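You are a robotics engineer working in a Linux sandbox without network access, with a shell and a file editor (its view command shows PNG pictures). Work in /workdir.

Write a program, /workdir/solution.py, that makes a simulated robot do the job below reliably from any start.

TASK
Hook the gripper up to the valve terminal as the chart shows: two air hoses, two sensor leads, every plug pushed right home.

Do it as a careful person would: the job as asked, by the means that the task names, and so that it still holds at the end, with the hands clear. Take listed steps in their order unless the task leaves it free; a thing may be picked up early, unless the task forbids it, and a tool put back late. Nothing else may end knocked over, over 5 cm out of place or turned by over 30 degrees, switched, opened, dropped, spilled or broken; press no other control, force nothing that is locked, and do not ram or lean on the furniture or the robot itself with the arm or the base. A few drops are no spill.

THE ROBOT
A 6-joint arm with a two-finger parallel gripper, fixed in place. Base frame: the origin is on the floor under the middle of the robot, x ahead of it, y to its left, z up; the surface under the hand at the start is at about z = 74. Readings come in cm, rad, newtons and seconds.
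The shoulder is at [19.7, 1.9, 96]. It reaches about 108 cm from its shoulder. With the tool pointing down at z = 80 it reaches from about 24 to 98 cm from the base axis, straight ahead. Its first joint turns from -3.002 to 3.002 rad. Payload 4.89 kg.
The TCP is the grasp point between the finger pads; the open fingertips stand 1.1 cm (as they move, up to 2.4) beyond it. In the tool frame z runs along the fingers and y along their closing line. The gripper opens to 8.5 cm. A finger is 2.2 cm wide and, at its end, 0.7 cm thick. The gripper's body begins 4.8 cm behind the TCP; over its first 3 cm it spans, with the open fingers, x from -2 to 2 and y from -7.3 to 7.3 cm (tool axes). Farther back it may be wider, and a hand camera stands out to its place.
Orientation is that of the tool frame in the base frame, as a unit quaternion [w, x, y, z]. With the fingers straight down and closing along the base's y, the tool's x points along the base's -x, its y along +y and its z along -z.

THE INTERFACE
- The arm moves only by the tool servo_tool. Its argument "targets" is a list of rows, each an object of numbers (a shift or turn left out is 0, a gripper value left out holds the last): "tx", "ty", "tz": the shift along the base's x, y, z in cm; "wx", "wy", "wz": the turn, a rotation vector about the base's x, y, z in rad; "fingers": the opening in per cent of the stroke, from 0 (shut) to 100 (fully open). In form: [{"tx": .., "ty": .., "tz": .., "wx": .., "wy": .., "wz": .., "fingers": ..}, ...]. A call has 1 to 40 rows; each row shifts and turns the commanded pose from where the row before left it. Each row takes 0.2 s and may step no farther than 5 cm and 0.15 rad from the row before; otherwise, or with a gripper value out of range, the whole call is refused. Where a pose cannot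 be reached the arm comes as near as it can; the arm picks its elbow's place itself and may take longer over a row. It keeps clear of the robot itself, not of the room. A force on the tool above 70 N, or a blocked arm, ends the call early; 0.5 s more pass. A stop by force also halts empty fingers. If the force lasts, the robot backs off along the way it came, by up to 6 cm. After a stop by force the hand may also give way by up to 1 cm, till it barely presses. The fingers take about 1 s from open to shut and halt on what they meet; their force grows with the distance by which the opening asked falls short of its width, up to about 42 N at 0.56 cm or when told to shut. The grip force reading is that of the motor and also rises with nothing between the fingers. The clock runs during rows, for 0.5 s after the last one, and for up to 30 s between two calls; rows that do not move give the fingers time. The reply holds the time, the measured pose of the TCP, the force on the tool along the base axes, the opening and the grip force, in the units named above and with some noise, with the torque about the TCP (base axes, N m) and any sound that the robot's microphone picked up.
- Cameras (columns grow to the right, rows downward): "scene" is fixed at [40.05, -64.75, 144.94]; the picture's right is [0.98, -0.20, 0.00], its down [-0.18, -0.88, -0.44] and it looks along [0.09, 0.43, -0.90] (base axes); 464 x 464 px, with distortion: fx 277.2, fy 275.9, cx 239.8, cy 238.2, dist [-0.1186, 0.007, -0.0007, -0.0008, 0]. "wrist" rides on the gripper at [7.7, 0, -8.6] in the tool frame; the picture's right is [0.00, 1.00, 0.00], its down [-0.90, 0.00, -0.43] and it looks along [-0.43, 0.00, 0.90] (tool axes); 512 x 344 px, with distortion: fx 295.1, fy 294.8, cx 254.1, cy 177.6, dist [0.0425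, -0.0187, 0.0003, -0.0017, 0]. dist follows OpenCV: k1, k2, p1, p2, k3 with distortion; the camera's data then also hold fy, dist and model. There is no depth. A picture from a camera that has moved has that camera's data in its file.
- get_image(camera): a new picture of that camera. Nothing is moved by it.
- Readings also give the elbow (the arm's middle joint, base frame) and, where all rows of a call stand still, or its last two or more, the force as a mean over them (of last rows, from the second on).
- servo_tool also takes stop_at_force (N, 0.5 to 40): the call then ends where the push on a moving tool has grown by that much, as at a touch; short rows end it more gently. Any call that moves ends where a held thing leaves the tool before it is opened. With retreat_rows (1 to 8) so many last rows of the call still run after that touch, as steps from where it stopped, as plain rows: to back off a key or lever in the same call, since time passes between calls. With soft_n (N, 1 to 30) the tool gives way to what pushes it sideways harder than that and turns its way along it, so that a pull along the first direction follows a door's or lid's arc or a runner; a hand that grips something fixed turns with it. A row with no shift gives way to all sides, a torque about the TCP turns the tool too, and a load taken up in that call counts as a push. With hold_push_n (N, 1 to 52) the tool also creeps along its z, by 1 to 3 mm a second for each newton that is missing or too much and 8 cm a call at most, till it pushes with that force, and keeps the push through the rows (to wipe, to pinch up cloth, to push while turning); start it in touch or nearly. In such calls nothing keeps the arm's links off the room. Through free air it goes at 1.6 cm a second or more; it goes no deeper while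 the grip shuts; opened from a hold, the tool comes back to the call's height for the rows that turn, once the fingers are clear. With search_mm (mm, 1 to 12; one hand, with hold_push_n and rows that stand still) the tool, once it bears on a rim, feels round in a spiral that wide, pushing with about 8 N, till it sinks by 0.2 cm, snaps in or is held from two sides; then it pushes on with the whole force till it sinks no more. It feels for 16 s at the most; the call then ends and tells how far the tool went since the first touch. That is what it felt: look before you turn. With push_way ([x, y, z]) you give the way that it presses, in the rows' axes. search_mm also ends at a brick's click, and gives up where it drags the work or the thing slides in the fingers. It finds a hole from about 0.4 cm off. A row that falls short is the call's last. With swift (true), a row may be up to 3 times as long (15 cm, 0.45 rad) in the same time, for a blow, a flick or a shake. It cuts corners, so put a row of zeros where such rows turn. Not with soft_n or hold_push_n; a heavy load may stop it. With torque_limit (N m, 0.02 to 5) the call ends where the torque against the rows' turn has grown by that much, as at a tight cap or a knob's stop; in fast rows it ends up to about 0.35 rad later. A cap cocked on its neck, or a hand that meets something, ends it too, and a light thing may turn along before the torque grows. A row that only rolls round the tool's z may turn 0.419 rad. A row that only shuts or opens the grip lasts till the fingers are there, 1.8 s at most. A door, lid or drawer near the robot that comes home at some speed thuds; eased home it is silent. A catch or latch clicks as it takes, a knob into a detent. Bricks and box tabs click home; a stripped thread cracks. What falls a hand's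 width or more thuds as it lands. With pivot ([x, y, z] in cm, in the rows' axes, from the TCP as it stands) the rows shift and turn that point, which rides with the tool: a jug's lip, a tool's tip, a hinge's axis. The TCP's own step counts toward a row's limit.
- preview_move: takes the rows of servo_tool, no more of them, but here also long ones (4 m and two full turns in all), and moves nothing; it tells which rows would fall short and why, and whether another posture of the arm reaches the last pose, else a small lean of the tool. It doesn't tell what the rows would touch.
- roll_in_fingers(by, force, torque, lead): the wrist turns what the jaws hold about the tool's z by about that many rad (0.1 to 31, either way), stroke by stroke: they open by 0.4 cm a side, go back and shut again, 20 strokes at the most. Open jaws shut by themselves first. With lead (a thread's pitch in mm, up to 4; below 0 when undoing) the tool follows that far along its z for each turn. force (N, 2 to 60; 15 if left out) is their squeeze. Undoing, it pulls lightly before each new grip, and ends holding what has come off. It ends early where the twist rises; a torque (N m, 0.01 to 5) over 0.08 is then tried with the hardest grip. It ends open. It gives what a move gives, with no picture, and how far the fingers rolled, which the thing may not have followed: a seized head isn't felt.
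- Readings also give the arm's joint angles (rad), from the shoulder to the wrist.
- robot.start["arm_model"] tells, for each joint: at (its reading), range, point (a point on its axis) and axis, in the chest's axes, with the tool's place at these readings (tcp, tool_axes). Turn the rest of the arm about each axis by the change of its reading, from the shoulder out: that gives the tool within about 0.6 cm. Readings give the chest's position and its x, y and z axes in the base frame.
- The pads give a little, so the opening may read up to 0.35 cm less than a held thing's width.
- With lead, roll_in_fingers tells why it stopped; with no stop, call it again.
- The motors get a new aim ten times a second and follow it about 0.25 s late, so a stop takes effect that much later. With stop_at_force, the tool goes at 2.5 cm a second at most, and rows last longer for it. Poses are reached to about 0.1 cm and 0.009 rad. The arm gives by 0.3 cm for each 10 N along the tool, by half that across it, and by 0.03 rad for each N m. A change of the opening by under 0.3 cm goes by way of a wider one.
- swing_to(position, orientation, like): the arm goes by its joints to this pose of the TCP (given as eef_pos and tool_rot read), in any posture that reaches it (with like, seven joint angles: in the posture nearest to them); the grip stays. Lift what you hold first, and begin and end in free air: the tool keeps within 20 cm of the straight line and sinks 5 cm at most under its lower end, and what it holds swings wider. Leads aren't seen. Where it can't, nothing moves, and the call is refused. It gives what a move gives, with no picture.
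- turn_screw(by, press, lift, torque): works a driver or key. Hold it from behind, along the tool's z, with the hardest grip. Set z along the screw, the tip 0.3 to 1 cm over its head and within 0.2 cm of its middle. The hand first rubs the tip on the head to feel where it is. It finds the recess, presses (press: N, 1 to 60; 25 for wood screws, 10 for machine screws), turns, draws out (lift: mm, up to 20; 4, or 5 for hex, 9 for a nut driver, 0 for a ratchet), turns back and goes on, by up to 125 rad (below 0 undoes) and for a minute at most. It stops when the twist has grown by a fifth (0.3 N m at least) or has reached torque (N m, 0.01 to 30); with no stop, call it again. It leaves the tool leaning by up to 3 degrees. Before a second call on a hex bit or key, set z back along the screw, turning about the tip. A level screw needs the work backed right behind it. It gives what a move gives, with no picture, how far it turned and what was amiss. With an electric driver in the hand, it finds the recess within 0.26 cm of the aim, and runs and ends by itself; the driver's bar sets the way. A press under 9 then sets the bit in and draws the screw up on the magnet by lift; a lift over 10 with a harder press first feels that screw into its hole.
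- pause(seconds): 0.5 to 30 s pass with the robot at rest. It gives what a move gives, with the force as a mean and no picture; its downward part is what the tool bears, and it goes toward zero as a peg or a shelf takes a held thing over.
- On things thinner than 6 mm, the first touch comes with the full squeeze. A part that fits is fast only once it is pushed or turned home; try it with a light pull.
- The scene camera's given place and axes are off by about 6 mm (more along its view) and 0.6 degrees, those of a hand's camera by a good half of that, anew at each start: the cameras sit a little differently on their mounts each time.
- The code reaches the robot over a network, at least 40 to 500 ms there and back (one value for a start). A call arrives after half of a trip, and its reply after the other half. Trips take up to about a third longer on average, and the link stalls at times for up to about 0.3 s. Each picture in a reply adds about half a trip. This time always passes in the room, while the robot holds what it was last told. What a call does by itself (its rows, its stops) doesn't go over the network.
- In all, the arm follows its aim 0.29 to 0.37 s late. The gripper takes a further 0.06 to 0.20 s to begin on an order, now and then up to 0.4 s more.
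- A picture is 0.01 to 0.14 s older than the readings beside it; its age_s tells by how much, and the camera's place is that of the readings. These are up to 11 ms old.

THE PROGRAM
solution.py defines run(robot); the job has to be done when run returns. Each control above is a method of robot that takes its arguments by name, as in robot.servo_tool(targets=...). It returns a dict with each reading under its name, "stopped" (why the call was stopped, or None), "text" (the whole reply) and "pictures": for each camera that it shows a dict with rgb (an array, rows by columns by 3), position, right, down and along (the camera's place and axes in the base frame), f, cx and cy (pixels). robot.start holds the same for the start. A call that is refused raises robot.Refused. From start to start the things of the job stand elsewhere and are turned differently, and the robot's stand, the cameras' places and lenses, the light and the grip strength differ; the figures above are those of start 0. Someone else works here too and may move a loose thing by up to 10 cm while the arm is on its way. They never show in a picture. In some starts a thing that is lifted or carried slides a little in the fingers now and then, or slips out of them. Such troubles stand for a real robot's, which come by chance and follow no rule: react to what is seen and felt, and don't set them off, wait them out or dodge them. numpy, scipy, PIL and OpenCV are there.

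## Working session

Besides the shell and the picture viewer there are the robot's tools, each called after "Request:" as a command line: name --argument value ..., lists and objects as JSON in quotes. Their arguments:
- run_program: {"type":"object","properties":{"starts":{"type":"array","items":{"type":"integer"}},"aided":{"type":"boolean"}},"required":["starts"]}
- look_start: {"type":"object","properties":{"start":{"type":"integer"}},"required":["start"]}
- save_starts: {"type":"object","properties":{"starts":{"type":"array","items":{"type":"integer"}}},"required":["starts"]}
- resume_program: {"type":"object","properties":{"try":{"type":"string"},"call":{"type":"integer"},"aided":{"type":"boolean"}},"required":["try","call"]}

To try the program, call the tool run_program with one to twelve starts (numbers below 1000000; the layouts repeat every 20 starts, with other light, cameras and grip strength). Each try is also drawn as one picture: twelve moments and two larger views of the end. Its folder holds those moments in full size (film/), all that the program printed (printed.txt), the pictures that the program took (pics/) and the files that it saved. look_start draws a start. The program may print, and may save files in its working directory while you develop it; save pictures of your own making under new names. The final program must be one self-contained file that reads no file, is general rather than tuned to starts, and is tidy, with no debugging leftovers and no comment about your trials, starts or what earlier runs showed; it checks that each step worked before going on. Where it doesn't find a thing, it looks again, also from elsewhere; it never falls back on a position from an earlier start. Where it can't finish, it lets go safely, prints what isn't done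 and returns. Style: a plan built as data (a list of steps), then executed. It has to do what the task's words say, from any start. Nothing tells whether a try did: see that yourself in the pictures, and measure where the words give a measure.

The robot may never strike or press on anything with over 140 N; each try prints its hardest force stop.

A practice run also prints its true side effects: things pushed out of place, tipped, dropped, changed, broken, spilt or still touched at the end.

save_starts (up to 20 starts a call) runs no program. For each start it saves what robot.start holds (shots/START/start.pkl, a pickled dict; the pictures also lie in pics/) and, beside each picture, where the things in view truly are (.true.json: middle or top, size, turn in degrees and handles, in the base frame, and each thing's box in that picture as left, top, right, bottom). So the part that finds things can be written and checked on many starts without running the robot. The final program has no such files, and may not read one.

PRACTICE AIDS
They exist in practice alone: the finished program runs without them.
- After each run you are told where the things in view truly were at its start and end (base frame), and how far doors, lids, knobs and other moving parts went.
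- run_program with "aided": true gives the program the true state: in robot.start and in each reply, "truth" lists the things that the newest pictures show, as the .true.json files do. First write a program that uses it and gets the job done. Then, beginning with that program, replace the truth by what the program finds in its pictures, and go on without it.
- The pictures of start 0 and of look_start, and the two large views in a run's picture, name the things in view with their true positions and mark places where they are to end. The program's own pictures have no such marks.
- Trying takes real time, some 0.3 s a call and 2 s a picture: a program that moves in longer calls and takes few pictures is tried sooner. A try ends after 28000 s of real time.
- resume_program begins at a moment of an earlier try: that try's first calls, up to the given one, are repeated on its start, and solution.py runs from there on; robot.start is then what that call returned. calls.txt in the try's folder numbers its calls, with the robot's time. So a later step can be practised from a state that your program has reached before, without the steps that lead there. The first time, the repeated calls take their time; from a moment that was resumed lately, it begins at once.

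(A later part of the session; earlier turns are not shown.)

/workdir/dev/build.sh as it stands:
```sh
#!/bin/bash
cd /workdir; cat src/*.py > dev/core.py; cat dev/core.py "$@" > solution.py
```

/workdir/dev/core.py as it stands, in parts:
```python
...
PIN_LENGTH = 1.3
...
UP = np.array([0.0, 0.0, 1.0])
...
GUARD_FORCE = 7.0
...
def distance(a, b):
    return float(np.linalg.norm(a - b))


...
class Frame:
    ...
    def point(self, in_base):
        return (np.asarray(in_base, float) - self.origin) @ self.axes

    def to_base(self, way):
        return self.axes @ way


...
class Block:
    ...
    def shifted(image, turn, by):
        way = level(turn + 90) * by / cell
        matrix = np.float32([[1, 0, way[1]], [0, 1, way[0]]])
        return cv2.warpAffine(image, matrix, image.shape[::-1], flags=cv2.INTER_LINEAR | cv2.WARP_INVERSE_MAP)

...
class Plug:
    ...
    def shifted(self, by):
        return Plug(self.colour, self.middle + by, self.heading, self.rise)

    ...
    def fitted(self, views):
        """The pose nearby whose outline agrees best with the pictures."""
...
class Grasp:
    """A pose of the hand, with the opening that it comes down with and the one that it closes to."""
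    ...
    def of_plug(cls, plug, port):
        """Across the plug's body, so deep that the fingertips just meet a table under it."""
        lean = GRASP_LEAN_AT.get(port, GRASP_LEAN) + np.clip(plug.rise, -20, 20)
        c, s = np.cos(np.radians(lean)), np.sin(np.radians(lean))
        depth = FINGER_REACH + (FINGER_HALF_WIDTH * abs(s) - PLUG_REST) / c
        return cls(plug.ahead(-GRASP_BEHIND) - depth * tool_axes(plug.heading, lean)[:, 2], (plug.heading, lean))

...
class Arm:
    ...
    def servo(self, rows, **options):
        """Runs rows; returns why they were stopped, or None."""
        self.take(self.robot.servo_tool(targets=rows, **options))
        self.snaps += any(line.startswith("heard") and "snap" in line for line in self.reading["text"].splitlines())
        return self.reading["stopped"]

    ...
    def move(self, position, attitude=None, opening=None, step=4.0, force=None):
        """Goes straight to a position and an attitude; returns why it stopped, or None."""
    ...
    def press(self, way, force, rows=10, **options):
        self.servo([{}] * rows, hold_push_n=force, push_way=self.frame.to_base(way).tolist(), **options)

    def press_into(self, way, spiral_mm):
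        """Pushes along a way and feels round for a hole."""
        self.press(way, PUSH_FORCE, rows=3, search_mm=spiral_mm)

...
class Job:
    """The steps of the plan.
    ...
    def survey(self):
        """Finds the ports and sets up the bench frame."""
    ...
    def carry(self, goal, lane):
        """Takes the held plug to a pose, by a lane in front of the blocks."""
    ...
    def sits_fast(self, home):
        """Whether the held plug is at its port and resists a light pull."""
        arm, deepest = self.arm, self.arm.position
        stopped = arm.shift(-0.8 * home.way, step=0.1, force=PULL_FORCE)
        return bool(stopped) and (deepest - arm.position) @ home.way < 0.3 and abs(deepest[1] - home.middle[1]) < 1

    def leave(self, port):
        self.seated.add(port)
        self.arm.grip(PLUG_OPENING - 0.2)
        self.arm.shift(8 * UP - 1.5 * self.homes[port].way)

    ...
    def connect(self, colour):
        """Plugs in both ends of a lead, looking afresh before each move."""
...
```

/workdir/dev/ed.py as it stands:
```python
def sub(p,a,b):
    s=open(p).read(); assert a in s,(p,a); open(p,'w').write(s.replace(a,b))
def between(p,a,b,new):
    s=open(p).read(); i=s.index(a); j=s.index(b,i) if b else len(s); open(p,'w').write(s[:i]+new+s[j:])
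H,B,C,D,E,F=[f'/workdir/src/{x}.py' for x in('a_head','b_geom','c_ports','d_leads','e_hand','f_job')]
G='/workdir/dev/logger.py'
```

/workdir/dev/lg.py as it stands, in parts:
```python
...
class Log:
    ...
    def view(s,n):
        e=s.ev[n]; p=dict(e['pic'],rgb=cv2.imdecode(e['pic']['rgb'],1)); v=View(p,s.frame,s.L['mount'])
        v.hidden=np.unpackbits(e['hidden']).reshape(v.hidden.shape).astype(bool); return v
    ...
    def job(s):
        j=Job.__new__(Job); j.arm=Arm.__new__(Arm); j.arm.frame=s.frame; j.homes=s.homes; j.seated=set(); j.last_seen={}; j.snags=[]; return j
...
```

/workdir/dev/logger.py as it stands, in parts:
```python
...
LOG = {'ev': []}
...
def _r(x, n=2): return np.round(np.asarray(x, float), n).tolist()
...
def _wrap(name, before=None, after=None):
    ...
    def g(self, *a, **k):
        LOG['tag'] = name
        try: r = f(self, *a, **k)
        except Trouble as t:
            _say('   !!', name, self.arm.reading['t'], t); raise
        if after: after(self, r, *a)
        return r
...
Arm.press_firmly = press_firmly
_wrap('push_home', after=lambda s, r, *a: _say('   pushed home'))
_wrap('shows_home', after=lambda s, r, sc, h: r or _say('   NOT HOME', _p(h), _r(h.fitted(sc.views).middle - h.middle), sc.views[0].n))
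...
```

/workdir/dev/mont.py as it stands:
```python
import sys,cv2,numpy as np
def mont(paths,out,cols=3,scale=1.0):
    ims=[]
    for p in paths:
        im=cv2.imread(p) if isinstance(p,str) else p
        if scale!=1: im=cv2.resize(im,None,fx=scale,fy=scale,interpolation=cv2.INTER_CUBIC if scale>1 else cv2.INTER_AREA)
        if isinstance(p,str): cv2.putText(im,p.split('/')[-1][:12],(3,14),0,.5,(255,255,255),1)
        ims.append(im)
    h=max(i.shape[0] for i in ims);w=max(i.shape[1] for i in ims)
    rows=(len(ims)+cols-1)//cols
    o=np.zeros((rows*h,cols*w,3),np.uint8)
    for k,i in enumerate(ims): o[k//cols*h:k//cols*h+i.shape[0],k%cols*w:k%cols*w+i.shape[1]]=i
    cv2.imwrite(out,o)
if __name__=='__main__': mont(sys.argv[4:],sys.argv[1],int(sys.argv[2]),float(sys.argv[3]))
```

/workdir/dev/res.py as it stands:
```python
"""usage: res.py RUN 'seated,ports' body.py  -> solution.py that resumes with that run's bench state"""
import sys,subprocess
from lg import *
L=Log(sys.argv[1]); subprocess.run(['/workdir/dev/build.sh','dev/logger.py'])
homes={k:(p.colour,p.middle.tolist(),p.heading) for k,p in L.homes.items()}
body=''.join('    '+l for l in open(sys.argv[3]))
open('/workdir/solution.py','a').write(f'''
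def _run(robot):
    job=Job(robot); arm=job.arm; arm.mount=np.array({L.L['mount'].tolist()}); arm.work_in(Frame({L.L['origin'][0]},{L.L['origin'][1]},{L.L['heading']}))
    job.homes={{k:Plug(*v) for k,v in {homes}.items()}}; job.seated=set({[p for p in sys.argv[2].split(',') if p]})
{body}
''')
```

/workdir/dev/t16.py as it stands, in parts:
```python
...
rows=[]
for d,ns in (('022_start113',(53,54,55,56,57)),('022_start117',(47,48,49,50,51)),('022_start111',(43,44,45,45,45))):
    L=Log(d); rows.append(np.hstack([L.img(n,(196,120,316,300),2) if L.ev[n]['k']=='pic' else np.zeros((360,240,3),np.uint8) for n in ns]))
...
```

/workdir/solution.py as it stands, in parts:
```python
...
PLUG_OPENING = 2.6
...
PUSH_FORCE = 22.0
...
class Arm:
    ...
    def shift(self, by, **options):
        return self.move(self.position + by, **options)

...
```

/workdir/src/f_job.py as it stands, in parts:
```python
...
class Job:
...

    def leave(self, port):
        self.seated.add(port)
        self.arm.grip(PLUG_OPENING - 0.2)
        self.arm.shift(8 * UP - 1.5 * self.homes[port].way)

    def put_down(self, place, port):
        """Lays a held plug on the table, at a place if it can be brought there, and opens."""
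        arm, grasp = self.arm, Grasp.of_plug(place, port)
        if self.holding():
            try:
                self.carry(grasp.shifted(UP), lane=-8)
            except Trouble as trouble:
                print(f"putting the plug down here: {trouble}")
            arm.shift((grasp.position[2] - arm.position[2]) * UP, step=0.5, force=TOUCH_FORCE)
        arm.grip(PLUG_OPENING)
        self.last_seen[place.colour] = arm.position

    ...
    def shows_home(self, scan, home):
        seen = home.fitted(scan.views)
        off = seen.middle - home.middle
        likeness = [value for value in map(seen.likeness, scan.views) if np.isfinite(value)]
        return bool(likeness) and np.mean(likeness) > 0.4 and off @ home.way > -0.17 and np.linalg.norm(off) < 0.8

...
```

```bash
cd /workdir/dev && cat > t17.py <<'E'
from lg import *
L=Log('022_start111'); t=L.ev[45]['t']; print(L.ev[45]['tag'],t,[l.strip() for l in open(f'../runs/022_start111/calls.txt') if l.split()[1:2] and abs(float(l.split()[1])-t)<0.4])
import glob,os
for d in sorted(glob.glob('../runs/02[02]_*')):
    d=os.path.basename(d)
    try: L=Log(d)
    except Exception as e: print(d,e); continue
    e=[e for e in L.ev if e['k']=='scan'][-1]; V=[L.view(i) for i in e['views']]
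    print(d[4:],' '.join(f"{k.replace(' ','')}:{o[0]:+.2f},{o[2]:+.2f}" for k,h in L.homes.items() for o in [h.fitted(V).middle-h.middle]))
E
python3 t17.py
```

```text
carry 301.1 ['128 301.1 s servo_tool']
start100 CLOSE:+0.14,+0.09 A:+0.15,+0.09 OPEN:+0.09,+0.14 B:+0.16,+0.05 S1:+0.04,+0.19 IN1:+0.11,+0.11 S2:-0.01,+0.01 IN2:+0.10,+0.18
start101 CLOSE:+0.11,+0.14 A:+0.13,+0.11 OPEN:+0.08,+0.19 B:+0.11,+0.10 S1:+0.04,+0.20 IN1:+0.05,+0.16 S2:+0.04,+0.25 IN2:+0.05,+0.19
start102 CLOSE:+0.12,+0.17 A:+0.12,+0.12 OPEN:-0.03,+0.20 B:+0.11,+0.12 S1:+0.03,+0.30 IN1:+0.03,+0.23 S2:+0.03,+0.26 IN2:+0.05,+0.17
start104 CLOSE:+0.12,+0.08 A:+0.09,+0.03 OPEN:+0.10,+0.07 B:+0.10,+0.05 S1:+0.09,+0.15 IN1:+0.17,+0.04 S2:+0.02,+0.07 IN2:+0.14,+0.07
start105 CLOSE:+0.08,+0.12 A:+0.09,+0.11 OPEN:+0.05,+0.18 B:+0.08,+0.09 S1:-0.00,+0.24 IN1:+0.02,+0.16 S2:-0.00,+0.25 IN2:+0.02,+0.18
start106 CLOSE:+0.15,+0.08 A:+0.16,+0.07 OPEN:+0.12,+0.13 B:+0.17,+0.03 S1:+0.06,+0.22 IN1:+0.10,+0.07 S2:+0.09,+0.12 IN2:+0.09,+0.12
start107 CLOSE:+0.12,+0.07 A:+0.14,+0.07 OPEN:+0.10,+0.13 B:+0.15,+0.02 S1:+0.05,+0.18 IN1:+0.08,+0.08 S2:+0.08,+0.16 IN2:+0.08,+0.12
start108 CLOSE:+0.10,+0.10 A:+0.12,+0.05 OPEN:+0.09,+0.16 B:+0.12,+0.08 S1:+0.03,+0.17 IN1:+0.05,+0.08 S2:+0.03,+0.19 IN2:+0.15,-0.01
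start109 CLOSE:+0.08,+0.18 A:+0.10,+0.16 OPEN:+0.03,+0.17 B:+0.10,+0.11 S1:-0.01,+0.25 IN1:+0.05,+0.17 S2:-0.01,+0.26 IN2:+0.04,+0.20
start110 CLOSE:+0.09,+0.15 A:+0.07,+0.13 OPEN:+0.06,+0.19 B:+0.06,+0.13 S1:+0.04,+0.26 IN1:+0.01,+0.17 S2:+0.05,+0.16 IN2:+0.01,+0.18
start103 CLOSE:+0.13,+0.04 A:+0.13,+0.04 OPEN:+0.10,+0.18 B:+0.05,+0.16 S1:+0.06,+0.14 IN1:+0.08,+0.10 S2:+0.07,+0.18 IN2:+0.06,+0.16
start111 CLOSE:+0.11,+0.17 A:+0.14,+0.11 OPEN:+0.07,+0.25 B:+0.15,+0.07 S1:+0.03,+0.29 IN1:+0.09,+0.18 S2:+0.04,+0.12 IN2:+0.10,+0.15
start112 CLOSE:+0.09,+0.15 A:+0.09,+0.11 OPEN:+0.06,+0.16 B:+0.07,+0.06 S1:+0.03,+0.26 IN1:+0.06,+0.15 S2:+0.05,+0.04 IN2:+0.05,+0.19
start113 CLOSE:+0.12,+0.09 A:+0.14,+0.05 OPEN:+0.08,+0.17 B:+0.15,+0.02 S1:+0.05,+0.21 IN1:+0.10,+0.09 S2:+0.05,+0.20 IN2:+0.11,+0.10
start114 CLOSE:+0.16,+0.03 A:+0.13,+0.05 OPEN:+0.09,+0.03 B:+0.08,+0.13 S1:+0.09,+0.15 IN1:+0.08,+0.10 S2:+0.10,-0.00 IN2:+0.07,+0.07
start115 CLOSE:+0.05,+0.26 A:+0.10,+0.11 OPEN:+0.03,+0.08 B:+0.08,+0.08 S1:+0.01,+0.29 IN1:+0.04,+0.12 S2:+0.04,+0.16 IN2:+0.04,+0.13
start116 CLOSE:+0.12,+0.16 A:+0.09,+0.26 OPEN:+0.07,+0.27 B:+0.10,+0.10 S1:+0.04,+0.29 IN1:+0.08,+0.10 S2:+0.06,+0.17 IN2:+0.04,+0.18
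start117 CLOSE:+0.09,+0.13 A:+0.12,+0.07 OPEN:+0.05,+0.15 B:+0.08,+0.04 S1:+0.02,+0.28 IN1:+0.07,+0.07 S2:+0.06,+0.12 IN2:+0.06,+0.07
start118 CLOSE:+0.14,+0.09 A:+0.12,+0.06 OPEN:+0.10,+0.13 B:+0.13,-0.01 S1:+0.05,+0.20 IN1:+0.06,+0.08 S2:+0.08,+0.19 IN2:+0.04,+0.12
start119 CLOSE:+0.15,+0.09 A:+0.14,+0.09 OPEN:+0.12,+0.13 B:+0.14,+0.08 S1:+0.11,+0.11 IN1:+0.10,+0.06 S2:+0.06,+0.15 IN2:+0.08,+0.15
```

```bash
cd /workdir/dev && python3 - <<'E'
from lg import *
L=Log('022_start111'); t=L.ev[46]['t']; print(L.ev[46]['tag'],t,[l.strip() for l in open(f'../runs/022_start111/calls.txt') if l.split()[1:2] and abs(float(l.split()[1])-t)<0.4])
E
cat > b1.py <<'E'
home=job.homes['OPEN']; LOG['seat']=S=Grasp.of_plug(home,'OPEN').position
def say(tag):
    T=[t for t in robot.get_image(camera='wrist').get('truth',[]) if t['name']=='blue plug' and arm.frame.point(t['centre'])[1]>0]
    print(tag, (arm.position-S).round(2)[[0,2]], arm.force.round(0)[[0,2]], *[l for l in arm.reading['text'].split('\n') if l.startswith('heard')], [(arm.frame.point(t['centre']).round(2)[[0,2]].tolist(),t.get('tilt')) for t in T])
say('start')
arm.press(home.way,22,3,search_mm=5); say('search')
print(job.sits_fast(home)); say('pull')
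for f,n in ((10,10),(30,10),(8,5),(1,10)):
    arm.press(home.way,f,n); say(f)
for k in range(12):
    arm.servo([dict(zip(('tx','ty','tz'),map(float,arm.frame.to_base(-0.1*home.way)))),{},{},{}]); say('out')
for k in range(16):
    arm.servo([dict(zip(('tx','ty','tz'),map(float,arm.frame.to_base(0.1*home.way)))),{},{},{}]); say('in')
job.leave('OPEN'); say('left')
E
python3 res.py 022_start111 A,B,CLOSE b1.py; sed -n 126,133p ../runs/022_start111/calls.txt
```

```text
scan 311.7 ['134 311.7 s servo_tool']
126 292.7 s get_image
127 294.8 s servo_tool
128 301.1 s servo_tool
129 301.6 s get_image
130 303.5 s servo_tool
131 305.6 s servo_tool
132 307.5 s servo_tool
133 309.4 s servo_tool
```

Request:
resume_program --try "022_start111" --call 127 --aided true

```text
start 111: the program crashed; ended at 400 s after 72 calls; force stops 0; side effects: none; picture: runs/027_start111/film.png
truly, at the start (base frame, cm): yellow sensor lead middle [80.6, -21.0, 74.3]; yellow plug middle [93.0, -27.6, 74.6], turned -128.0 degrees; yellow plug middle [90.0, -31.4, 74.6], turned -128.0 degrees; blue air hose middle [57.9, -23.8, 74.3]; blue plug middle [63.5, -34.5, 74.7], turned -163.0 degrees; blue plug middle [58.9, -35.8, 74.7], turned -163.0 degrees; red air hose middle [30.0, -49.5, 74.3]; red plug middle [39.6, -56.6, 74.7], turned -138.0 degrees; red plug middle [36.1, -59.8, 74.7], turned -138.0 degrees; green sensor lead middle [29.2, -74.6, 74.3]; green plug middle [42.5, -79.0, 74.6], turned -118.0 degrees; green plug middle [40.2, -83.2, 74.6], turned -118.0 degrees
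truly, at the end (base frame, cm): blue air hose middle [57.8, -23.8, 74.3]; blue plug middle [63.5, -34.5, 74.7], turned -163.0 degrees; blue plug middle [58.3, -35.9, 74.7], turned -166.0 degrees; red air hose middle [47.9, -38.7, 75.4]; red plug middle [58.8, -44.8, 78.5], turned -134.0 degrees; red plug middle [51.0, -50.8, 74.7], turned -147.0 degrees; green sensor lead middle [29.2, -74.6, 74.3]; green plug middle [42.5, -79.0, 74.6], turned -118.0 degrees; green plug middle [40.2, -83.2, 74.6], turned -118.0 degrees; hook-up chart middle [77.9, -69.2, 92.8], turned -133.0 degrees
4 0.72] [-0.  0.] [([-5.14, 0.7], 90), ([-7.83, 0.7], 90)]
out [0.64 0.72] [-1. -0.] [([-5.14, 0.7], 90), ([-7.83, 0.7], 90)]
out [0.47 0.72] [ 0. -1.] [([-5.14, 0.7], 90), ([-7.83, 0.7], 90)]
out [0.37 0.72] [-1. -0.] [([-5.14, 0.7], 90), ([-7.83, 0.7], 90)]
out [0.25 0.72] [-0.  0.] [([-5.14, 0.7], 90), ([-7.83, 0.7], 90)]
out [0.25 0.72] [-0.  0.] [([-5.14, 0.7], 90), ([-7.83, 0.7], 90)]
out [0.11 0.71] [-0.  0.] [([-5.14, 0.7], 90), ([-7.83, 0.7], 90)]
out [-0.04  0.74] [ 0. -1.] [([-5.14, 0.7], 90), ([-7.83, 0.7], 90)]
out [-0.11  0.75] [ 0. -1.] [([-5.14, 0.7], 90), ([-7.83, 0.7], 90)]
out [-0.26  0.74] [0. 0.] [([-5.14, 0.7], 90), ([-7.83, 0.7], 90)]
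out [-0.26  0.74] [ 0. -1.] [([-5.14, 0.7], 90), ([-7.83, 0.7], 90)]
out [-0.4   0.74] [0. 1.] [([-5.14, 0.7], 90), ([-7.83, 0.7], 90)]
out [-0.53  0.75] [-1.  0.] [([-5.14, 0.7], 90), ([-7.83, 0.7], 90)]
in [-0.54  0.75] [0. 0.] [([-5.14, 0.7], 90), ([-7.83, 0.7], 90)]
in [-0.38  0.74] [-0.  0.] [([-5.14, 0.7], 90), ([-7.83, 0.7], 90)]
in [-0.31  0.73] [ 1. -0.] [([-5.14, 0.7], 90), ([-7.83, 0.7], 90)]
in [-0.15  0.73] [0. 1.] [([-5.14, 0.7], 90), ([-7.83, 0.7], 90)]
in [-0.09  0.76] [1. 0.] [([-5.14, 0.7], 90), ([-7.83, 0.7], 90)]
in [0.12 0.72] [-0.  0.] [([-5.14, 0.7], 90), ([-7.83, 0.7], 90)]
in [0.16 0.74] [0. 0.] [([-5.14, 0.7], 90), ([-7.83, 0.7], 90)]
in [0.25 0.75] [-1.  0.] [([-5.14, 0.7], 90), ([-7.83, 0.7], 90)]
in [0.37 0.74] [0. 0.] [([-5.14, 0.7], 90), ([-7.83, 0.7], 90)]
in [0.45 0.73] [ 0. -0.] [([-5.14, 0.7], 90), ([-7.83, 0.7], 90)]
in [0.53 0.75] [0. 0.] [([-5.14, 0.7], 90), ([-7.83, 0.7], 90)]
in [0.61 0.75] [ 1. -0.] [([-5.14, 0.7], 90), ([-7.83, 0.7], 90)]
in [0.64 0.76] [-5.  1.] [([-5.14, 0.7], 90), ([-7.83, 0.7], 90)]
in [0.64 0.76] [-8.  3.] [([-5.14, 0.7], 90), ([-7.83, 0.7], 90)]
in [0.64 0.76] [-10.   4.] [([-5.14, 0.7], 90), ([-7.83, 0.7], 90)]
in [0.66 0.77] [-13.   2.] [([-5.14, 0.7], 90), ([-7.83, 0.7], 90)]
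left [-0.28  8.75] [0. 0.] [([-5.14, 0.7], 90), ([-7.83, 0.7], 90)]
Traceback (most recent call last):
  File "solution.py", line 1226, in run
    pickle.dump(LOG, open('log.pkl', 'wb')); open('log.txt', 'w').write('\n'.join(LOG['txt']) + '\n')
                                                                                  ~~~^^^^^^^
KeyError: 'txt'
```

```bash
cd /workdir/dev && cat > x3.py <<'E'


def run(robot):
    job = Job(robot); arm = job.arm; out = open('res.txt', 'w')
    job.survey()
    class Done(Exception): pass
    def insert(port):
        home = job.homes[port]; seat = Grasp.of_plug(home, port); S = seat.position
        def say(tag):
            heard = [l for l in arm.reading['text'].split('\n') if l.startswith('heard')]
            T = [t for t in robot.get_image(camera='wrist').get('truth', []) if t['name'] == home.colour + ' plug' and distance(arm.frame.point(t['centre']), home.middle) < 3]
            print(tag, (arm.position - S).round(2)[[0, 2]], arm.force.round(0)[[0, 2]], *heard, [((arm.frame.point(t['centre']) - home.middle).round(2)[[0, 2]].tolist(), t.get('tilt')) for t in T], file=out, flush=True)
        before = seat.shifted(0.12 * UP - (PIN_LENGTH + 1.0) * home.way)
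        job.carry(before, lane=-15)
        arm.move(before.position + 0.7 * home.way, seat.attitude, step=0.3, force=GUARD_FORCE); say('== ' + port)
        arm.press_into(home.way, 5); say('search')
        say('pull %s' % job.sits_fast(home))
        for f, n in ((10, 10), (30, 10), (8, 5), (1, 10)):
            arm.press(home.way, f, n); say(f)
        for tag, d, n in (('out', -0.1, 11), ('in', 0.1, 15)):
            for k in range(n):
                arm.servo([dict(zip(('tx', 'ty', 'tz'), map(float, arm.frame.to_base(d * home.way)))), {}, {}, {}]); say(tag)
        job.leave(port); say('left')
        raise Done
    job.insert = insert
    for c in ('red', 'green'):
        try: job.connect(c)
        except Done: pass
E
./build.sh dev/x3.py
```

```text
(no output)
```

Request:
run_program --starts '[100]' --aided true

```text
start 100: the program ran to its end; ended at 290 s after 211 calls; force stops 0; side effects: none; picture: runs/028_start100/film.png
truly, at the start (base frame, cm): yellow sensor lead middle [59.4, -18.4, 74.3]; yellow plug middle [72.4, -23.4, 74.6], turned -121.0 degrees; yellow plug middle [69.9, -27.5, 74.6], turned -121.0 degrees; blue air hose middle [38.5, -17.7, 74.3]; blue plug middle [50.2, -20.5, 74.7], turned -115.0 degrees; blue plug middle [48.2, -24.9, 74.7], turned -115.0 degrees; red air hose middle [21.6, -38.1, 74.3]; red plug middle [33.4, -39.5, 74.7], turned -108.0 degrees; red plug middle [31.9, -44.1, 74.7], turned -108.0 degrees; green sensor lead middle [23.6, -52.9, 74.3]; green plug middle [30.0, -65.4, 74.6], turned -163.0 degrees; green plug middle [25.4, -66.8, 74.6], turned -163.0 degrees
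truly, at the end (base frame, cm): yellow sensor lead middle [59.4, -18.4, 74.3]; yellow plug middle [72.4, -23.4, 74.6], turned -121.0 degrees; yellow plug middle [69.9, -27.5, 74.6], turned -121.0 degrees; blue air hose middle [38.5, -17.7, 74.3]; blue plug middle [50.2, -20.5, 74.7], turned -115.0 degrees; blue plug middle [48.2, -24.9, 74.7], turned -115.0 degrees; red air hose middle [39.4, -30.4, 75.6]; red plug middle [51.7, -37.7, 78.5], turned -135.0 degrees; red plug middle [32.8, -43.4, 74.7], turned 169.0 degrees; green sensor lead middle [37.9, -35.1, 75.9]; green plug middle [56.8, -32.6, 78.4], turned -136.0 degrees; green plug middle [25.3, -53.0, 74.6], turned 151.0 degrees; hook-up chart middle [72.9, -56.5, 92.8], turned -146.0 degrees
```

```bash
cd /workdir && cat runs/028_start100/res.txt
```

```text
== CLOSE [-1.59  0.04] [ 0. -1.] [([-1.55, 0.1], 93)]
search [ 0.36 -0.04] [-0. -0.] heard: snap [([0.29, -0.0], 90)]
pull True [ 0.36 -0.04] [-0.  1.] [([0.29, -0.0], 90)]
10 [ 0.37 -0.04] [-10.   2.] [([0.29, -0.0], 90)]
30 [ 0.61 -0.09] [-31.   4.] [([0.29, -0.0], 90)]
8 [ 0.6 -0.1] [-8. -1.] [([0.29, -0.0], 91)]
1 [ 0.58 -0.12] [ 0. -3.] [([0.29, -0.0], 91)]
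out [ 0.58 -0.11] [-1. -3.] [([0.22, -0.0], 91)]
out [ 0.58 -0.11] [ 5. -4.] [([0.22, -0.0], 91)]
out [ 0.57 -0.12] [ 9. -6.] [([0.22, -0.0], 91)]
out [ 0.48 -0.09] [ 9. -4.] [([0.14, -0.0], 91)]
out [ 0.36 -0.07] [10. -4.] [([0.0, -0.0], 90)]
out [ 0.33 -0.08] [10. -3.] [([0.0, -0.0], 90)]
out [ 0.24 -0.08] [11. -3.] [([-0.14, -0.0], 90)]
out [-0.   -0.08] [ 4. -2.] [([-0.35, -0.0], 90)]
out [-0.19 -0.06] [ 4. -0.] [([-0.56, -0.0], 90)]
out [-0.25 -0.07] [ 3. -2.] [([-0.56, -0.0], 90)]
out [-0.42 -0.06] [1. 0.] heard: pop [([-0.77, -0.0], 90)]
in [-0.41 -0.06] [-3.  0.] [([-0.77, -0.0], 89)]
in [-0.36 -0.06] [-3.  1.] [([-0.7, -0.0], 89)]
in [-0.29 -0.06] [-5.  1.] [([-0.63, -0.0], 89)]
in [-0.19 -0.05] [-4.  0.] [([-0.56, -0.0], 89)]
in [-0.08 -0.04] [-4.  1.] [([-0.42, -0.0], 89)]
in [-0.04 -0.03] [-5. -1.] [([-0.42, -0.0], 89)]
in [-0.   -0.03] [-7. -1.] [([-0.42, -0.0], 89)]
in [ 0.01 -0.02] [-8. -0.] [([-0.28, -0.0], 89)]
in [ 0.12 -0.04] [-10.   2.] [([-0.28, -0.0], 89)]
in [ 0.16 -0.04] [-12.   1.] [([-0.28, -0.0], 89)]
in [ 0.18 -0.05] [-12.   1.] [([-0.14, -0.0], 89)]
in [ 0.39 -0.1 ] [-11.  -1.] [([0.0, -0.0], 90)]
in [ 0.41 -0.1 ] [-10.  -0.] [([0.0, -0.0], 90)]
in [ 0.65 -0.12] [-11.  -0.] heard: snap [([0.22, -0.0], 90)]
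in [ 0.65 -0.12] [-11.  -1.] [([0.22, -0.0], 90)]
left [-0.43  8.01] [-0. -0.] [([0.22, -0.0], 90)]
== S2 [-1.53  0.04] [-0. -1.] [([-1.27, -0.1], 89)]
search [0.29 0.23] [-1. -0.] heard: snap [([0.22, -0.1], 92)]
pull True [0.26 0.26] [-1.  2.] [([0.22, -0.1], 92)]
10 [0.29 0.22] [-5.  2.] [([0.22, -0.1], 92)]
30 [0.48 0.22] [-32.   6.] [([0.29, -0.1], 92)]
8 [0.47 0.22] [-10.   0.] [([0.22, -0.1], 92)]
1 [0.46 0.23] [-2. -1.] [([0.14, -0.1], 92)]
out [0.46 0.23] [1. 1.] [([0.14, -0.1], 92)]
out [0.45 0.23] [3. 0.] [([0.14, -0.1], 92)]
out [0.36 0.24] [ 5. -1.] [([0.14, -0.0], 91)]
out [0.31 0.25] [ 7. -1.] [([0.0, -0.0], 91)]
out [0.31 0.25] [ 7. -1.] [([0.0, -0.0], 91)]
out [0.28 0.26] [7. 0.] [([0.0, -0.0], 91)]
out [-0.01  0.25] [4. 2.] [([-0.28, -0.0], 91)]
out [-0.22  0.29] [3. 0.] [([-0.56, -0.0], 91)]
out [-0.26  0.27] [3. 2.] [([-0.56, -0.0], 91)]
out [-0.43  0.26] [0. 2.] [([-0.7, -0.0], 91)]
out [-0.54  0.27] [0. 2.] heard: pop [([-0.85, -0.0], 91)]
in [-0.55  0.27] [1. 3.] [([-0.85, -0.0], 91)]
in [-0.47  0.28] [-3.  3.] [([-0.7, -0.0], 90)]
in [-0.27  0.28] [-2.  4.] [([-0.56, -0.0], 90)]
in [-0.22  0.28] [-2.  3.] [([-0.56, -0.0], 90)]
in [-0.14  0.28] [-4.  3.] [([-0.42, -0.0], 90)]
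in [-0.08  0.28] [-5.  4.] [([-0.42, -0.0], 90)]
in [-0.04  0.28] [-6.  5.] [([-0.28, -0.0], 90)]
in [0.   0.29] [-7.  5.] [([-0.28, -0.0], 90)]
in [0.07 0.29] [-9.  5.] [([-0.28, -0.0], 90)]
in [0.14 0.29] [-11.   5.] [([-0.14, -0.0], 90)]
in [0.14 0.29] [-10.   5.] [([-0.14, -0.0], 90)]
in [0.26 0.28] [-11.   4.] [([0.0, -0.0], 91)]
in [0.33 0.26] [-14.   2.] [([0.0, -0.0], 91)]
in [0.34 0.23] [-17.   3.] heard: snap [([0.07, -0.1], 91)]
in [0.36 0.22] [-19.   2.] [([0.14, -0.1], 91)]
left [-0.51  8.06] [0. 0.] [([0.14, -0.1], 92)]
```

```bash
cd /workdir/dev && cat > e26.py <<'E'
from ed import *
between(F,'    def leave(self, port):','    def put_down','''    def leave(self, port):
        """Pushes once more, as the pull may have drawn the plug back a little, and lets go."""
        arm, way = self.arm, self.homes[port].way
        arm.press(way, PUSH_FORCE)
        arm.grip(PLUG_OPENING - 0.2)
        arm.shift(8 * UP - 1.5 * way)
        self.seated.add(port)

''')
sub(F,'off @ home.way > -0.17','off @ home.way > -0.08')
sub(G,"_wrap('push_home'","""_leave = Job.leave
def leave(self, port):
    arm = self.arm; g = arm.grip
    def grip(o):
        p = arm.position; g(o); LOG.setdefault('leave', []).append((port, _r(p - LOG['seat']), _r(arm.position - LOG['seat']), _r(arm.force, 0)))
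    arm.grip = grip; _leave(self, port); del arm.grip
Job.leave = leave
_wrap('push_home'""")
sub(G,"'\\n'.join(LOG['txt'])","'\\n'.join(LOG.get('txt', []))")
E
python3 e26.py && ./build.sh dev/logger.py && python3 -c "import core" && sed -n '/    def leave/,/    def put_down/p' ../src/f_job.py && python3 -m py_compile ../solution.py && echo ok
```

```text
    def leave(self, port):
        """Pushes once more, as the pull may have drawn the plug back a little, and lets go."""
        arm, way = self.arm, self.homes[port].way
        arm.press(way, PUSH_FORCE)
        arm.grip(PLUG_OPENING - 0.2)
        arm.shift(8 * UP - 1.5 * way)
        self.seated.add(port)

    def put_down(self, place, port):
ok
```

Request:
run_program --starts '[123,128,133,137,122,124,136,139]'

```text
start 123: the program ran to its end; ended at 955 s after 496 calls; force stops 0; side effects: none; picture: runs/029_start123/film.png
truly, at the start (base frame, cm): yellow sensor lead middle [68.2, -1.9, 74.3]; yellow plug middle [77.7, -12.1, 74.6], turned -147.0 degrees; yellow plug middle [73.7, -14.8, 74.7], turned -147.0 degrees; blue air hose middle [69.0, -10.7, 74.4]; blue plug middle [73.6, -21.8, 74.7], turned -167.0 degrees; blue plug middle [68.9, -22.8, 74.7], turned -171.0 degrees; red air hose middle [25.2, -39.0, 74.4]; red plug middle [32.9, -48.1, 74.7], turned -151.0 degrees; red plug middle [28.7, -50.4, 74.7], turned -152.0 degrees; green sensor lead middle [25.7, -48.6, 74.3]; green plug middle [37.4, -56.3, 74.6], turned -133.0 degrees; green plug middle [34.1, -59.8, 74.6], turned -133.0 degrees
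truly, at the end (base frame, cm): yellow sensor lead middle [48.6, -27.9, 77.4]; yellow plug middle [62.9, -26.6, 78.5], turned -135.0 degrees; yellow plug middle [43.3, -46.2, 78.5], turned -137.0 degrees; blue air hose middle [55.8, -22.9, 74.4]; blue plug middle [67.0, -19.2, 74.7], turned -79.0 degrees; blue plug middle [67.4, -20.9, 74.7], turned -73.0 degrees; red air hose middle [43.7, -29.9, 76.2]; red plug middle [55.3, -34.2, 78.5], turned -135.0 degrees; red plug middle [48.4, -41.2, 78.5], turned -135.0 degrees; green sensor lead middle [42.5, -30.6, 76.2]; green plug middle [60.3, -29.1, 78.4], turned -135.0 degrees; green plug middle [40.7, -48.8, 78.5], turned -136.0 degrees; hook-up chart middle [77.6, -53.3, 92.8], turned -145.0 degrees
trying again: the plug slipped out of the fingers
trying again: the plug slipped out of the fingers
trying again: the blue lead would not come further
connect blue: no loose blue plug was found
trying again: the fingers met something on their way down
trying again: the fingers met something on their way down
trying again: the fingers met something on their way down
trying again: the blue lead would not come further
connect blue: the blue lead is not in yet
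connect blue: no loose blue plug was found
Not done: blue plug in OPEN, blue plug in B

start 128: the program ran to its end; ended at 955 s after 411 calls; force stops 0; side effects: none; picture: runs/029_start128/film.png
truly, at the start (base frame, cm): yellow sensor lead middle [82.7, -12.1, 74.3]; yellow plug middle [91.3, -23.1, 74.6], turned -152.0 degrees; yellow plug middle [87.1, -25.4, 74.6], turned -152.0 degrees; blue air hose middle [72.6, -28.4, 74.3]; blue plug middle [84.4, -30.9, 74.7], turned -113.0 degrees; blue plug middle [82.5, -35.3, 74.7], turned -113.0 degrees; red air hose middle [33.0, -44.5, 74.3]; red plug middle [44.2, -48.7, 74.7], turned -122.0 degrees; red plug middle [41.6, -52.8, 74.7], turned -122.0 degrees; green sensor lead middle [45.6, -65.1, 74.3]; green plug middle [50.4, -78.2, 74.6], turned -170.0 degrees; green plug middle [45.7, -79.1, 74.6], turned -170.0 degrees
truly, at the end (base frame, cm): yellow sensor lead middle [56.3, -39.1, 77.1]; yellow plug middle [53.9, -56.9, 78.5], turned -135.0 degrees; yellow plug middle [73.5, -37.2, 78.5], turned 45.0 degrees; blue air hose middle [54.4, -40.8, 76.9]; blue plug middle [68.4, -42.3, 78.6], turned -135.0 degrees; blue plug middle [56.4, -54.3, 78.5], turned -136.0 degrees; red air hose middle [54.5, -40.1, 76.5]; red plug middle [65.9, -44.8, 78.5], turned -135.0 degrees; red plug middle [59.0, -51.8, 78.5], turned -135.0 degrees; green sensor lead middle [53.3, -42.0, 77.5]; green plug middle [51.3, -59.4, 78.5], turned 44.0 degrees; green plug middle [71.0, -39.7, 78.5], turned -135.0 degrees; hook-up chart middle [85.2, -59.9, 92.8], turned -133.0 degrees
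trying again: the fingers closed on nothing
All eight plugs are home.

start 133: the program ran to its end; ended at 779 s after 368 calls; force stops 0; side effects: none; picture: runs/029_start133/film.png
truly, at the start (base frame, cm): yellow sensor lead middle [68.8, -18.6, 74.3]; yellow plug middle [82.7, -20.8, 74.6], turned -109.0 degrees; yellow plug middle [81.1, -25.3, 74.6], turned -109.0 degrees; blue air hose middle [55.7, -15.6, 74.4]; blue plug middle [67.5, -18.0, 74.7], turned -112.0 degrees; blue plug middle [65.6, -22.5, 74.7], turned -113.0 degrees; red air hose middle [24.6, -49.7, 74.3]; red plug middle [36.6, -48.9, 74.7], turned -98.0 degrees; red plug middle [35.9, -53.7, 74.7], turned -98.0 degrees; green sensor lead middle [21.9, -61.5, 74.3]; green plug middle [34.6, -67.3, 74.6], turned -125.0 degrees; green plug middle [31.9, -71.3, 74.6], turned -125.0 degrees
truly, at the end (base frame, cm): yellow sensor lead middle [48.5, -32.6, 76.4]; yellow plug middle [66.4, -30.1, 78.5], turned -135.0 degrees; yellow plug middle [46.8, -49.7, 78.5], turned -136.0 degrees; blue air hose middle [47.6, -33.5, 76.9]; blue plug middle [61.3, -35.2, 78.5], turned -135.0 degrees; blue plug middle [49.3, -47.2, 78.5], turned -136.0 degrees; red air hose middle [47.6, -32.9, 76.5]; red plug middle [58.8, -37.8, 78.5], turned -135.0 degrees; red plug middle [51.9, -44.7, 78.5], turned -135.0 degrees; green sensor lead middle [46.0, -35.0, 77.2]; green plug middle [44.2, -52.3, 78.5], turned 45.0 degrees; green plug middle [63.9, -32.7, 78.4], turned -135.0 degrees; hook-up chart middle [77.8, -58.2, 92.8], turned -123.0 degrees
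trying again: the fingers met something on their way down
All eight plugs are home.

start 137: the program ran to its end; ended at 656 s after 309 calls; force stops 0; side effects: none; picture: runs/029_start137/film.png
truly, at the start (base frame, cm): yellow sensor lead middle [90.5, -8.2, 74.3]; yellow plug middle [95.8, -21.1, 74.6], turned -168.0 degrees; yellow plug middle [91.2, -22.2, 74.6], turned -168.0 degrees; blue air hose middle [70.0, -18.0, 74.3]; blue plug middle [76.7, -27.9, 74.7], turned -157.0 degrees; blue plug middle [72.2, -29.8, 74.7], turned -157.0 degrees; red air hose middle [44.9, -47.3, 74.3]; red plug middle [51.4, -57.4, 74.7], turned -158.0 degrees; red plug middle [47.0, -59.1, 74.7], turned -158.0 degrees; green sensor lead middle [40.8, -73.3, 74.3]; green plug middle [54.8, -73.5, 74.6], turned -101.0 degrees; green plug middle [53.8, -78.3, 74.6], turned -101.0 degrees; t-nut middle [12.7, -75.0, 75.4], turned -49.0 degrees; t-nut middle [7.8, -79.9, 75.4], turned -45.0 degrees
truly, at the end (base frame, cm): yellow sensor lead middle [64.2, -33.6, 78.1]; yellow plug middle [80.6, -30.1, 78.5], turned 45.0 degrees; yellow plug middle [61.0, -49.8, 78.5], turned -135.0 degrees; blue air hose middle [61.7, -33.6, 76.6]; blue plug middle [75.5, -35.2, 78.5], turned -135.0 degrees; blue plug middle [63.5, -47.2, 78.5], turned -135.0 degrees; red air hose middle [63.1, -32.3, 76.2]; red plug middle [73.0, -37.8, 78.5], turned -135.0 degrees; red plug middle [66.0, -44.7, 78.5], turned -135.0 degrees; green sensor lead middle [61.8, -36.1, 77.6]; green plug middle [78.0, -32.6, 78.5], turned -135.0 degrees; green plug middle [58.4, -52.3, 78.5], turned -135.0 degrees; hook-up chart middle [97.3, -57.5, 92.8], turned -129.0 degrees
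All eight plugs are home.

start 122: the program ran to its end; ended at 625 s after 298 calls; force stops 0; side effects: none; picture: runs/029_start122/film.png
truly, at the start (base frame, cm): yellow sensor lead middle [69.2, -1.6, 74.3]; yellow plug middle [79.8, -6.9, 74.6], turned -97.0 degrees; yellow plug middle [79.2, -11.6, 74.6], turned -97.0 degrees; blue air hose middle [53.1, -1.7, 74.2]; blue plug middle [63.9, -6.9, 74.7], turned -127.0 degrees; blue plug middle [61.0, -10.8, 74.7], turned -127.0 degrees; red air hose middle [31.2, -31.7, 74.5]; red plug middle [43.0, -34.2, 74.7], turned -112.0 degrees; red plug middle [40.9, -38.6, 74.7], turned -114.0 degrees; green sensor lead middle [30.8, -41.2, 74.3]; green plug middle [41.7, -49.9, 74.6], turned -138.0 degrees; green plug middle [38.1, -53.1, 74.6], turned -138.0 degrees
truly, at the end (base frame, cm): yellow sensor lead middle [53.2, -20.9, 76.8]; yellow plug middle [70.0, -19.5, 78.5], turned -135.0 degrees; yellow plug middle [50.3, -39.2, 78.5], turned -135.0 degrees; blue air hose middle [51.1, -23.0, 76.7]; blue plug middle [64.9, -24.6, 78.5], turned -135.0 degrees; blue plug middle [52.9, -36.6, 78.5], turned -135.0 degrees; red air hose middle [50.9, -22.6, 76.3]; red plug middle [62.4, -27.2, 78.5], turned -135.0 degrees; red plug middle [55.4, -34.1, 78.5], turned -135.0 degrees; green sensor lead middle [49.5, -23.6, 76.6]; green plug middle [67.4, -22.1, 78.5], turned -135.0 degrees; green plug middle [47.8, -41.7, 78.5], turned -135.0 degrees; hook-up chart middle [85.4, -43.6, 92.8], turned -124.0 degrees
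All eight plugs are home.

start 124: the program ran to its end; ended at 727 s after 291 calls; force stops 0; side effects: none; picture: runs/029_start124/film.png
truly, at the start (base frame, cm): yellow sensor lead middle [79.5, -16.2, 74.3]; yellow plug middle [89.1, -24.2, 74.6], turned -118.0 degrees; blue air hose middle [58.3, -8.2, 74.3]; blue plug middle [70.2, -7.7, 74.7], turned -99.0 degrees; blue plug middle [69.5, -12.4, 74.7], turned -99.0 degrees; red air hose middle [27.8, -39.2, 74.3]; red plug middle [39.7, -40.5, 74.7], turned -107.0 degrees; red plug middle [38.3, -45.0, 74.7], turned -107.0 degrees; green sensor lead middle [28.9, -54.8, 74.3]
truly, at the end (base frame, cm): yellow sensor lead middle [52.7, -20.7, 76.6]; yellow plug middle [70.0, -19.5, 78.5], turned -135.0 degrees; yellow plug middle [50.3, -39.2, 78.5], turned -135.0 degrees; blue air hose middle [51.1, -22.9, 76.7]; blue plug middle [64.9, -24.6, 78.4], turned -135.0 degrees; blue plug middle [52.9, -36.6, 78.5], turned -136.0 degrees; red air hose middle [51.0, -22.5, 76.3]; red plug middle [62.4, -27.2, 78.5], turned -135.0 degrees; red plug middle [55.4, -34.1, 78.5], turned -135.0 degrees; green sensor lead middle [51.3, -26.1, 79.0]; green plug middle [67.4, -22.1, 78.5], turned -135.0 degrees; green plug middle [47.8, -41.7, 78.5], turned 46.0 degrees; hook-up chart middle [76.3, -54.1, 92.8], turned -130.0 degrees
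All eight plugs are home.

start 136: the program ran to its end; ended at 816 s after 399 calls; force stops 0; side effects: none; picture: runs/029_start136/film.png
truly, at the start (base frame, cm): yellow sensor lead middle [83.6, -1.3, 74.3]; yellow plug middle [92.7, -12.0, 74.6], turned -149.0 degrees; yellow plug middle [88.5, -14.4, 74.6], turned -149.0 degrees; blue air hose middle [68.5, -8.7, 74.3]; blue plug middle [79.7, -13.1, 74.7], turned -123.0 degrees; red air hose middle [38.7, -31.3, 74.3]; red plug middle [44.3, -41.9, 74.7], turned -163.0 degrees; red plug middle [39.7, -43.3, 74.7], turned -163.0 degrees; green sensor lead middle [34.3, -56.0, 74.3]; green plug middle [46.2, -63.2, 74.6], turned -131.0 degrees; green plug middle [43.1, -66.8, 74.6], turned -131.0 degrees; knurled screw middle [8.8, -73.2, 76.5], turned -135.0 degrees; t-nut middle [2.1, -64.3, 75.4], turned -49.0 degrees
truly, at the end (base frame, cm): yellow sensor lead middle [52.8, -21.2, 77.1]; yellow plug middle [50.3, -39.1, 78.5], turned -135.0 degrees; yellow plug middle [70.0, -19.5, 78.5], turned 45.0 degrees; blue air hose middle [51.0, -23.0, 76.8]; blue plug middle [64.9, -24.6, 78.4], turned -136.0 degrees; blue plug middle [52.9, -36.6, 78.5], turned -135.0 degrees; red air hose middle [51.4, -22.2, 76.4]; red plug middle [62.4, -27.1, 78.5], turned -135.0 degrees; red plug middle [55.4, -34.1, 78.5], turned -135.0 degrees; green sensor lead middle [49.7, -23.3, 76.7]; green plug middle [67.4, -22.0, 78.4], turned -135.0 degrees; green plug middle [47.8, -41.7, 78.5], turned -135.0 degrees; hook-up chart middle [80.7, -45.0, 92.8], turned -127.0 degrees
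trying again: the yellow lead would not come further
All eight plugs are home.

start 139: the program ran to its end; ended at 649 s after 304 calls; force stops 0; side effects: none; picture: runs/029_start139/film.png
truly, at the start (base frame, cm): yellow sensor lead middle [67.7, -10.8, 74.3]; yellow plug middle [79.7, -17.9, 74.6], turned -131.0 degrees; yellow plug middle [76.6, -21.6, 74.6], turned -131.0 degrees; blue air hose middle [52.6, -15.0, 74.3]; blue plug middle [60.6, -24.0, 74.7], turned -150.0 degrees; blue plug middle [56.4, -26.4, 74.7], turned -150.0 degrees; red air hose middle [28.6, -29.4, 74.3]; red plug middle [34.1, -40.0, 74.7], turned -164.0 degrees; red plug middle [29.5, -41.3, 74.7], turned -164.0 degrees; green sensor lead middle [10.0, -57.3, 74.3]; green plug middle [23.9, -58.8, 74.6], turned -106.0 degrees; green plug middle [22.6, -63.4, 74.6], turned -106.0 degrees
truly, at the end (base frame, cm): yellow sensor lead middle [44.6, -28.7, 76.1]; yellow plug middle [62.9, -26.6, 78.5], turned -135.0 degrees; yellow plug middle [43.3, -46.3, 78.5], turned -135.0 degrees; blue air hose middle [44.0, -30.2, 76.5]; blue plug middle [57.8, -31.7, 78.5], turned -135.0 degrees; blue plug middle [45.8, -43.7, 78.5], turned -135.0 degrees; red air hose middle [44.1, -29.3, 76.7]; red plug middle [55.3, -34.2, 78.5], turned -135.0 degrees; red plug middle [48.4, -41.2, 78.5], turned -135.0 degrees; green sensor lead middle [42.3, -30.8, 76.8]; green plug middle [60.4, -29.1, 78.5], turned -136.0 degrees; green plug middle [40.7, -48.8, 78.5], turned -135.0 degrees; hook-up chart middle [73.8, -51.3, 92.8], turned -132.0 degrees
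All eight plugs are home.
```

```bash
cd /workdir && dev/sum.sh '029_start123' 40; dev/sum.sh '029_start1[23][!3]' 8; dev/sum.sh '029_start133' 8; cd dev; cat > t18.py <<'E'
from lg import *
L=Log('029_start123')
print([(e['views'][0],round(e['corner'][1]+22)) for e in L.ev if e['k']=='scan'])
print(Log('029_start122').L['leave'])
E
python3 t18.py
```

```text
== 029_start123: r(-7,-21)h-15>CLOSE#6 + [-9,-25] h-17 g1.6 stop 45.4 [-7.99,-20.63,10.44] w 0.0 F [-0.1,-0,-0.7] ['heard: thud'] the held thing left !! carry 45.4 the plug slipped out of the fingers rest red [-7,-18.7,0.7] h-15 r0
 r✓ 
  r(-10,-25)h-79>A#20 tow [-10,-25] h-79 by [-2,8] g1.5
  r(-11,-17)h-76>A#25 g1.6 stop 186.1 [-8.29,-6.47,10.28] w 0.0 F [0.4,0,0] ['heard: thud'] the held thing left !! carry 186.1 the plug slipped out of the fingers rest red [-12,-16.9,0.7] h-45 r0
  r(-3,-5)h-6>A#31 tow [-3,-5] h-6 lean20 roll0 open2.6 by [-4,0] g1.62
 r✓ 
  b(0,23)h-36>B#48 + [3,27] h-31 tow [3,27] h-31 by [-9,-6] g1.61 stop 309.9 [-0.98,24.4,3.98] w 1.61 F [0.5,2.1,4.3] [] guard !! tow 312.2 the blue lead would not come further !! find 381.6 no loose blue plug was found
 yt y✓ y✓ gt 
  g(2,-23)h1>S2#111 + [-6,-29] h18 tow [2,-24] h1 lean0 roll12 open2.6 by [-8,-0] g1.46
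 g✓ 
  g(-8,-25)h-69>IN2#124 g1.49 SNAP NOT HOME blue [-1.5,8.5,4.5] h-0 r0 [0,-0.01,0.05] 132 NOT HOME blue [-1.5,-8.5,4.5] h0 r0 [0,-0.04,-0.04] 132
  b(-1,22)h56>B#136 + [-4,23] h56 tow [-1,23] h236 lean10 roll12 open2.6 by [-7,3] !! close_on 779.4 the fingers met something on their way down !! tow 779.4 the fingers met something on their way down
  b(-1,22)h58>B#140 + [-4,23] h57 tow [-1,23] h238 lean10 roll12 open2.6 by [-7,3] !! close_on 804.9 the fingers met something on their way down !! tow 804.9 the fingers met something on their way down
  b(-1,22)h58>B#144 + [-4,23] h57 tow [-10,8] h60 CABLE lean10 roll0 open1.6 by [-11,1] !! close_on 829.6 the fingers met something on their way down !! tow 829.6 the fingers met something on their way down
  b(-1,22)h59>B#148 + [-4,23] h57 tow [-3,20] h255 CABLE lean30 roll0 open2.4 by [-7,3] g0.75/12N stop 860.4 [-6.59,22.12,4.15] w 0.25 F [-0.2,-0.2,-0.5] [] the held thing left !! tow 863.5 the blue lead would not come further NOT HOME blue [-1.5,8.5,4.5] h-0 r0 [-0.07,-0,-0.03] 153 NOT HOME blue [-1.5,-8.5,4.5] h0 r0 [-0.04,-0.04,-0.01] 153 !! find 943.4 no loose blue plug was found NOT HOME blue [-1.5,8.5,4.5] h-0 r0 [0,0.04,-0.03] 189 NOT HOME blue [-1.5,-8.5,4.5] h0 r0 [-0.11,0.02,0.05] 189
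== 029_start122: r✓ r✓ b✓ b✓ yt y✓ y✓ gt g✓ g✓
== 029_start124: r✓ r✓ b✓ b✓ yc y✓ y✓ gt g✓ g✓
== 029_start128: r✓ 
  r(-12,-17)h-72>A#18 tow [-12,-17] h-72 by [-1,4] g1.62
 r✓ bt bc b✓ b✓ yt yt y✓ y✓ 
  g(11,-30)h-32>S2#87 + [9,-33] h-33 tow [9,-33] h-53 lean0 roll0 open3.4 by [-16,5] g1.5
  g(-8,-28)h-50>S2#92 + [11,-30] h-32 tow [6,-26] h-18 CABLE lean20 roll0 open2.4 by [-24,-4] !! close_on 714.8 the fingers closed on nothing !! tow 714.8 the fingers closed on nothing
  g(-8,-28)h-53>S2#96 + [12,-29] h-28 tow [1,-22] h106 CABLE lean20 roll0 open2.4 by [-11,1] g0.38/7N
 g✓ 
  g(-2,-24)h-61>IN2#109 tow [-1,-24] h-61 by [-6,1] g1.49
  ... 1 more
== 029_start136: r(-4,-18)h-29>CLOSE#6 + [-6,-22] h-29 tow [-5,-18] h-29 lean20 roll0 open2.6 by [-4,2] g1.59
 r✓ r✓ bt 
  b(-2,22)h21>B#36 + [-6,26] h17 tow [-2,22] h1 lean10 roll0 open3.4 by [-6,-2] g1.57
 b✓ b✓ 
  y(8,32)h-14>IN1#57 + [9,37] h-12 tow [8,37] h-12 lean20 roll0 open2.6 by [-16,-6] g1.48
  y(-6,31)h-58>IN1#62 + [8,32] h-13 tow [7,33] h-13 lean30 roll0 open2.6 by [-20,-1] g1.46 stop 429.4 [-5.85,32.12,3.95] w 0.0 F [0.3,0.3,0.8] [] the held thing left !! tow 432.4 the yellow lead would not come further
 yt y✓ y✓ gt gc g✓ g✓
== 029_start137: r✓ r✓ b✓ b✓ yc y✓ y✓ gt g✓ g✓
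== 029_start139: r✓ r✓ b✓ b✓ 
  y(5,29)h4>IN1#50 + [4,34] h5 tow [4,34] h5 lean10 roll0 open2.6 by [-11,-1] g1.5
  y(5,29)h4>IN1#55 + [-7,33] h-15 tow [4,29] h4 lean10 roll0 open2.6 by [-14,-1] g1.49
 y✓ y✓ g✓ g✓
== 029_start133: r✓ r✓ 
  b(-7,20)h21>B#26 + [-9,25] h23 tow [-7,20] h21 by [-1,-4] !! close_on 172.1 the fingers met something on their way down !! tow 172.1 the fingers met something on their way down
 bc b✓ 
  b(-14,21,z1.0 r0)h85>OPEN#43 tow [-14,22] h85 by [-1,-8] g1.4
 b✓ 
  y(6,29)h24>IN1#56 + [4,34] h26 tow [3,34] h26 lean10 roll0 open2.6 by [-11,-2] g1.47
  y(6,30)h24>IN1#61 + [-7,32] h19 tow [5,29] h24 lean20 roll0 open2.6 by [-13,-6] g1.46
 y✓ y✓ gt gt g✓ g✓
[(6, -27), (12, -21), (20, -23), (25, -17), (31, -7), (36, -4), (44, -27), (48, 27), (53, 24), (57, 27), (61, 27), (65, 32), (69, 0), (73, -27), (77, -27), (81, -33), (85, 32), (90, 32), (98, 32), (106, -26), (111, -28), (116, -23), (124, -26), (132, 0), (136, 24), (140, 23), (144, 23), (148, 23), (153, 0), (157, 24), (161, 27), (165, 27), (169, 32), (173, 0), (177, -27), (181, -27), (185, -33), (189, 0)]
[('CLOSE', [0.39, -0.03, 0.08], [0.38, -0.03, 0.08], [-0.0, 1.0, -1.0]), ('A', [0.41, -0.05, 0.09], [0.4, -0.05, 0.1], [-1.0, -0.0, 1.0]), ('B', [0.31, -0.05, 0.1], [0.31, -0.05, 0.11], [-0.0, 1.0, 0.0]), ('OPEN', [0.67, -0.06, 0.18], [0.66, -0.04, 0.23], [1.0, 0.0, -1.0]), ('IN 1', [0.33, -0.02, 0.12], [0.33, -0.02, 0.13], [-0.0, 1.0, 1.0]), ('S1', [0.46, -0.01, 0.19], [0.45, -0.01, 0.19], [-0.0, -0.0, -0.0]), ('S2', [0.4, 0.06, 0.29], [0.45, 0.06, 0.28], [-2.0, -0.0, 1.0]), ('IN 2', [0.32, -0.07, 0.12], [0.31, -0.08, 0.12], [0.0, -0.0, -0.0])]
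```

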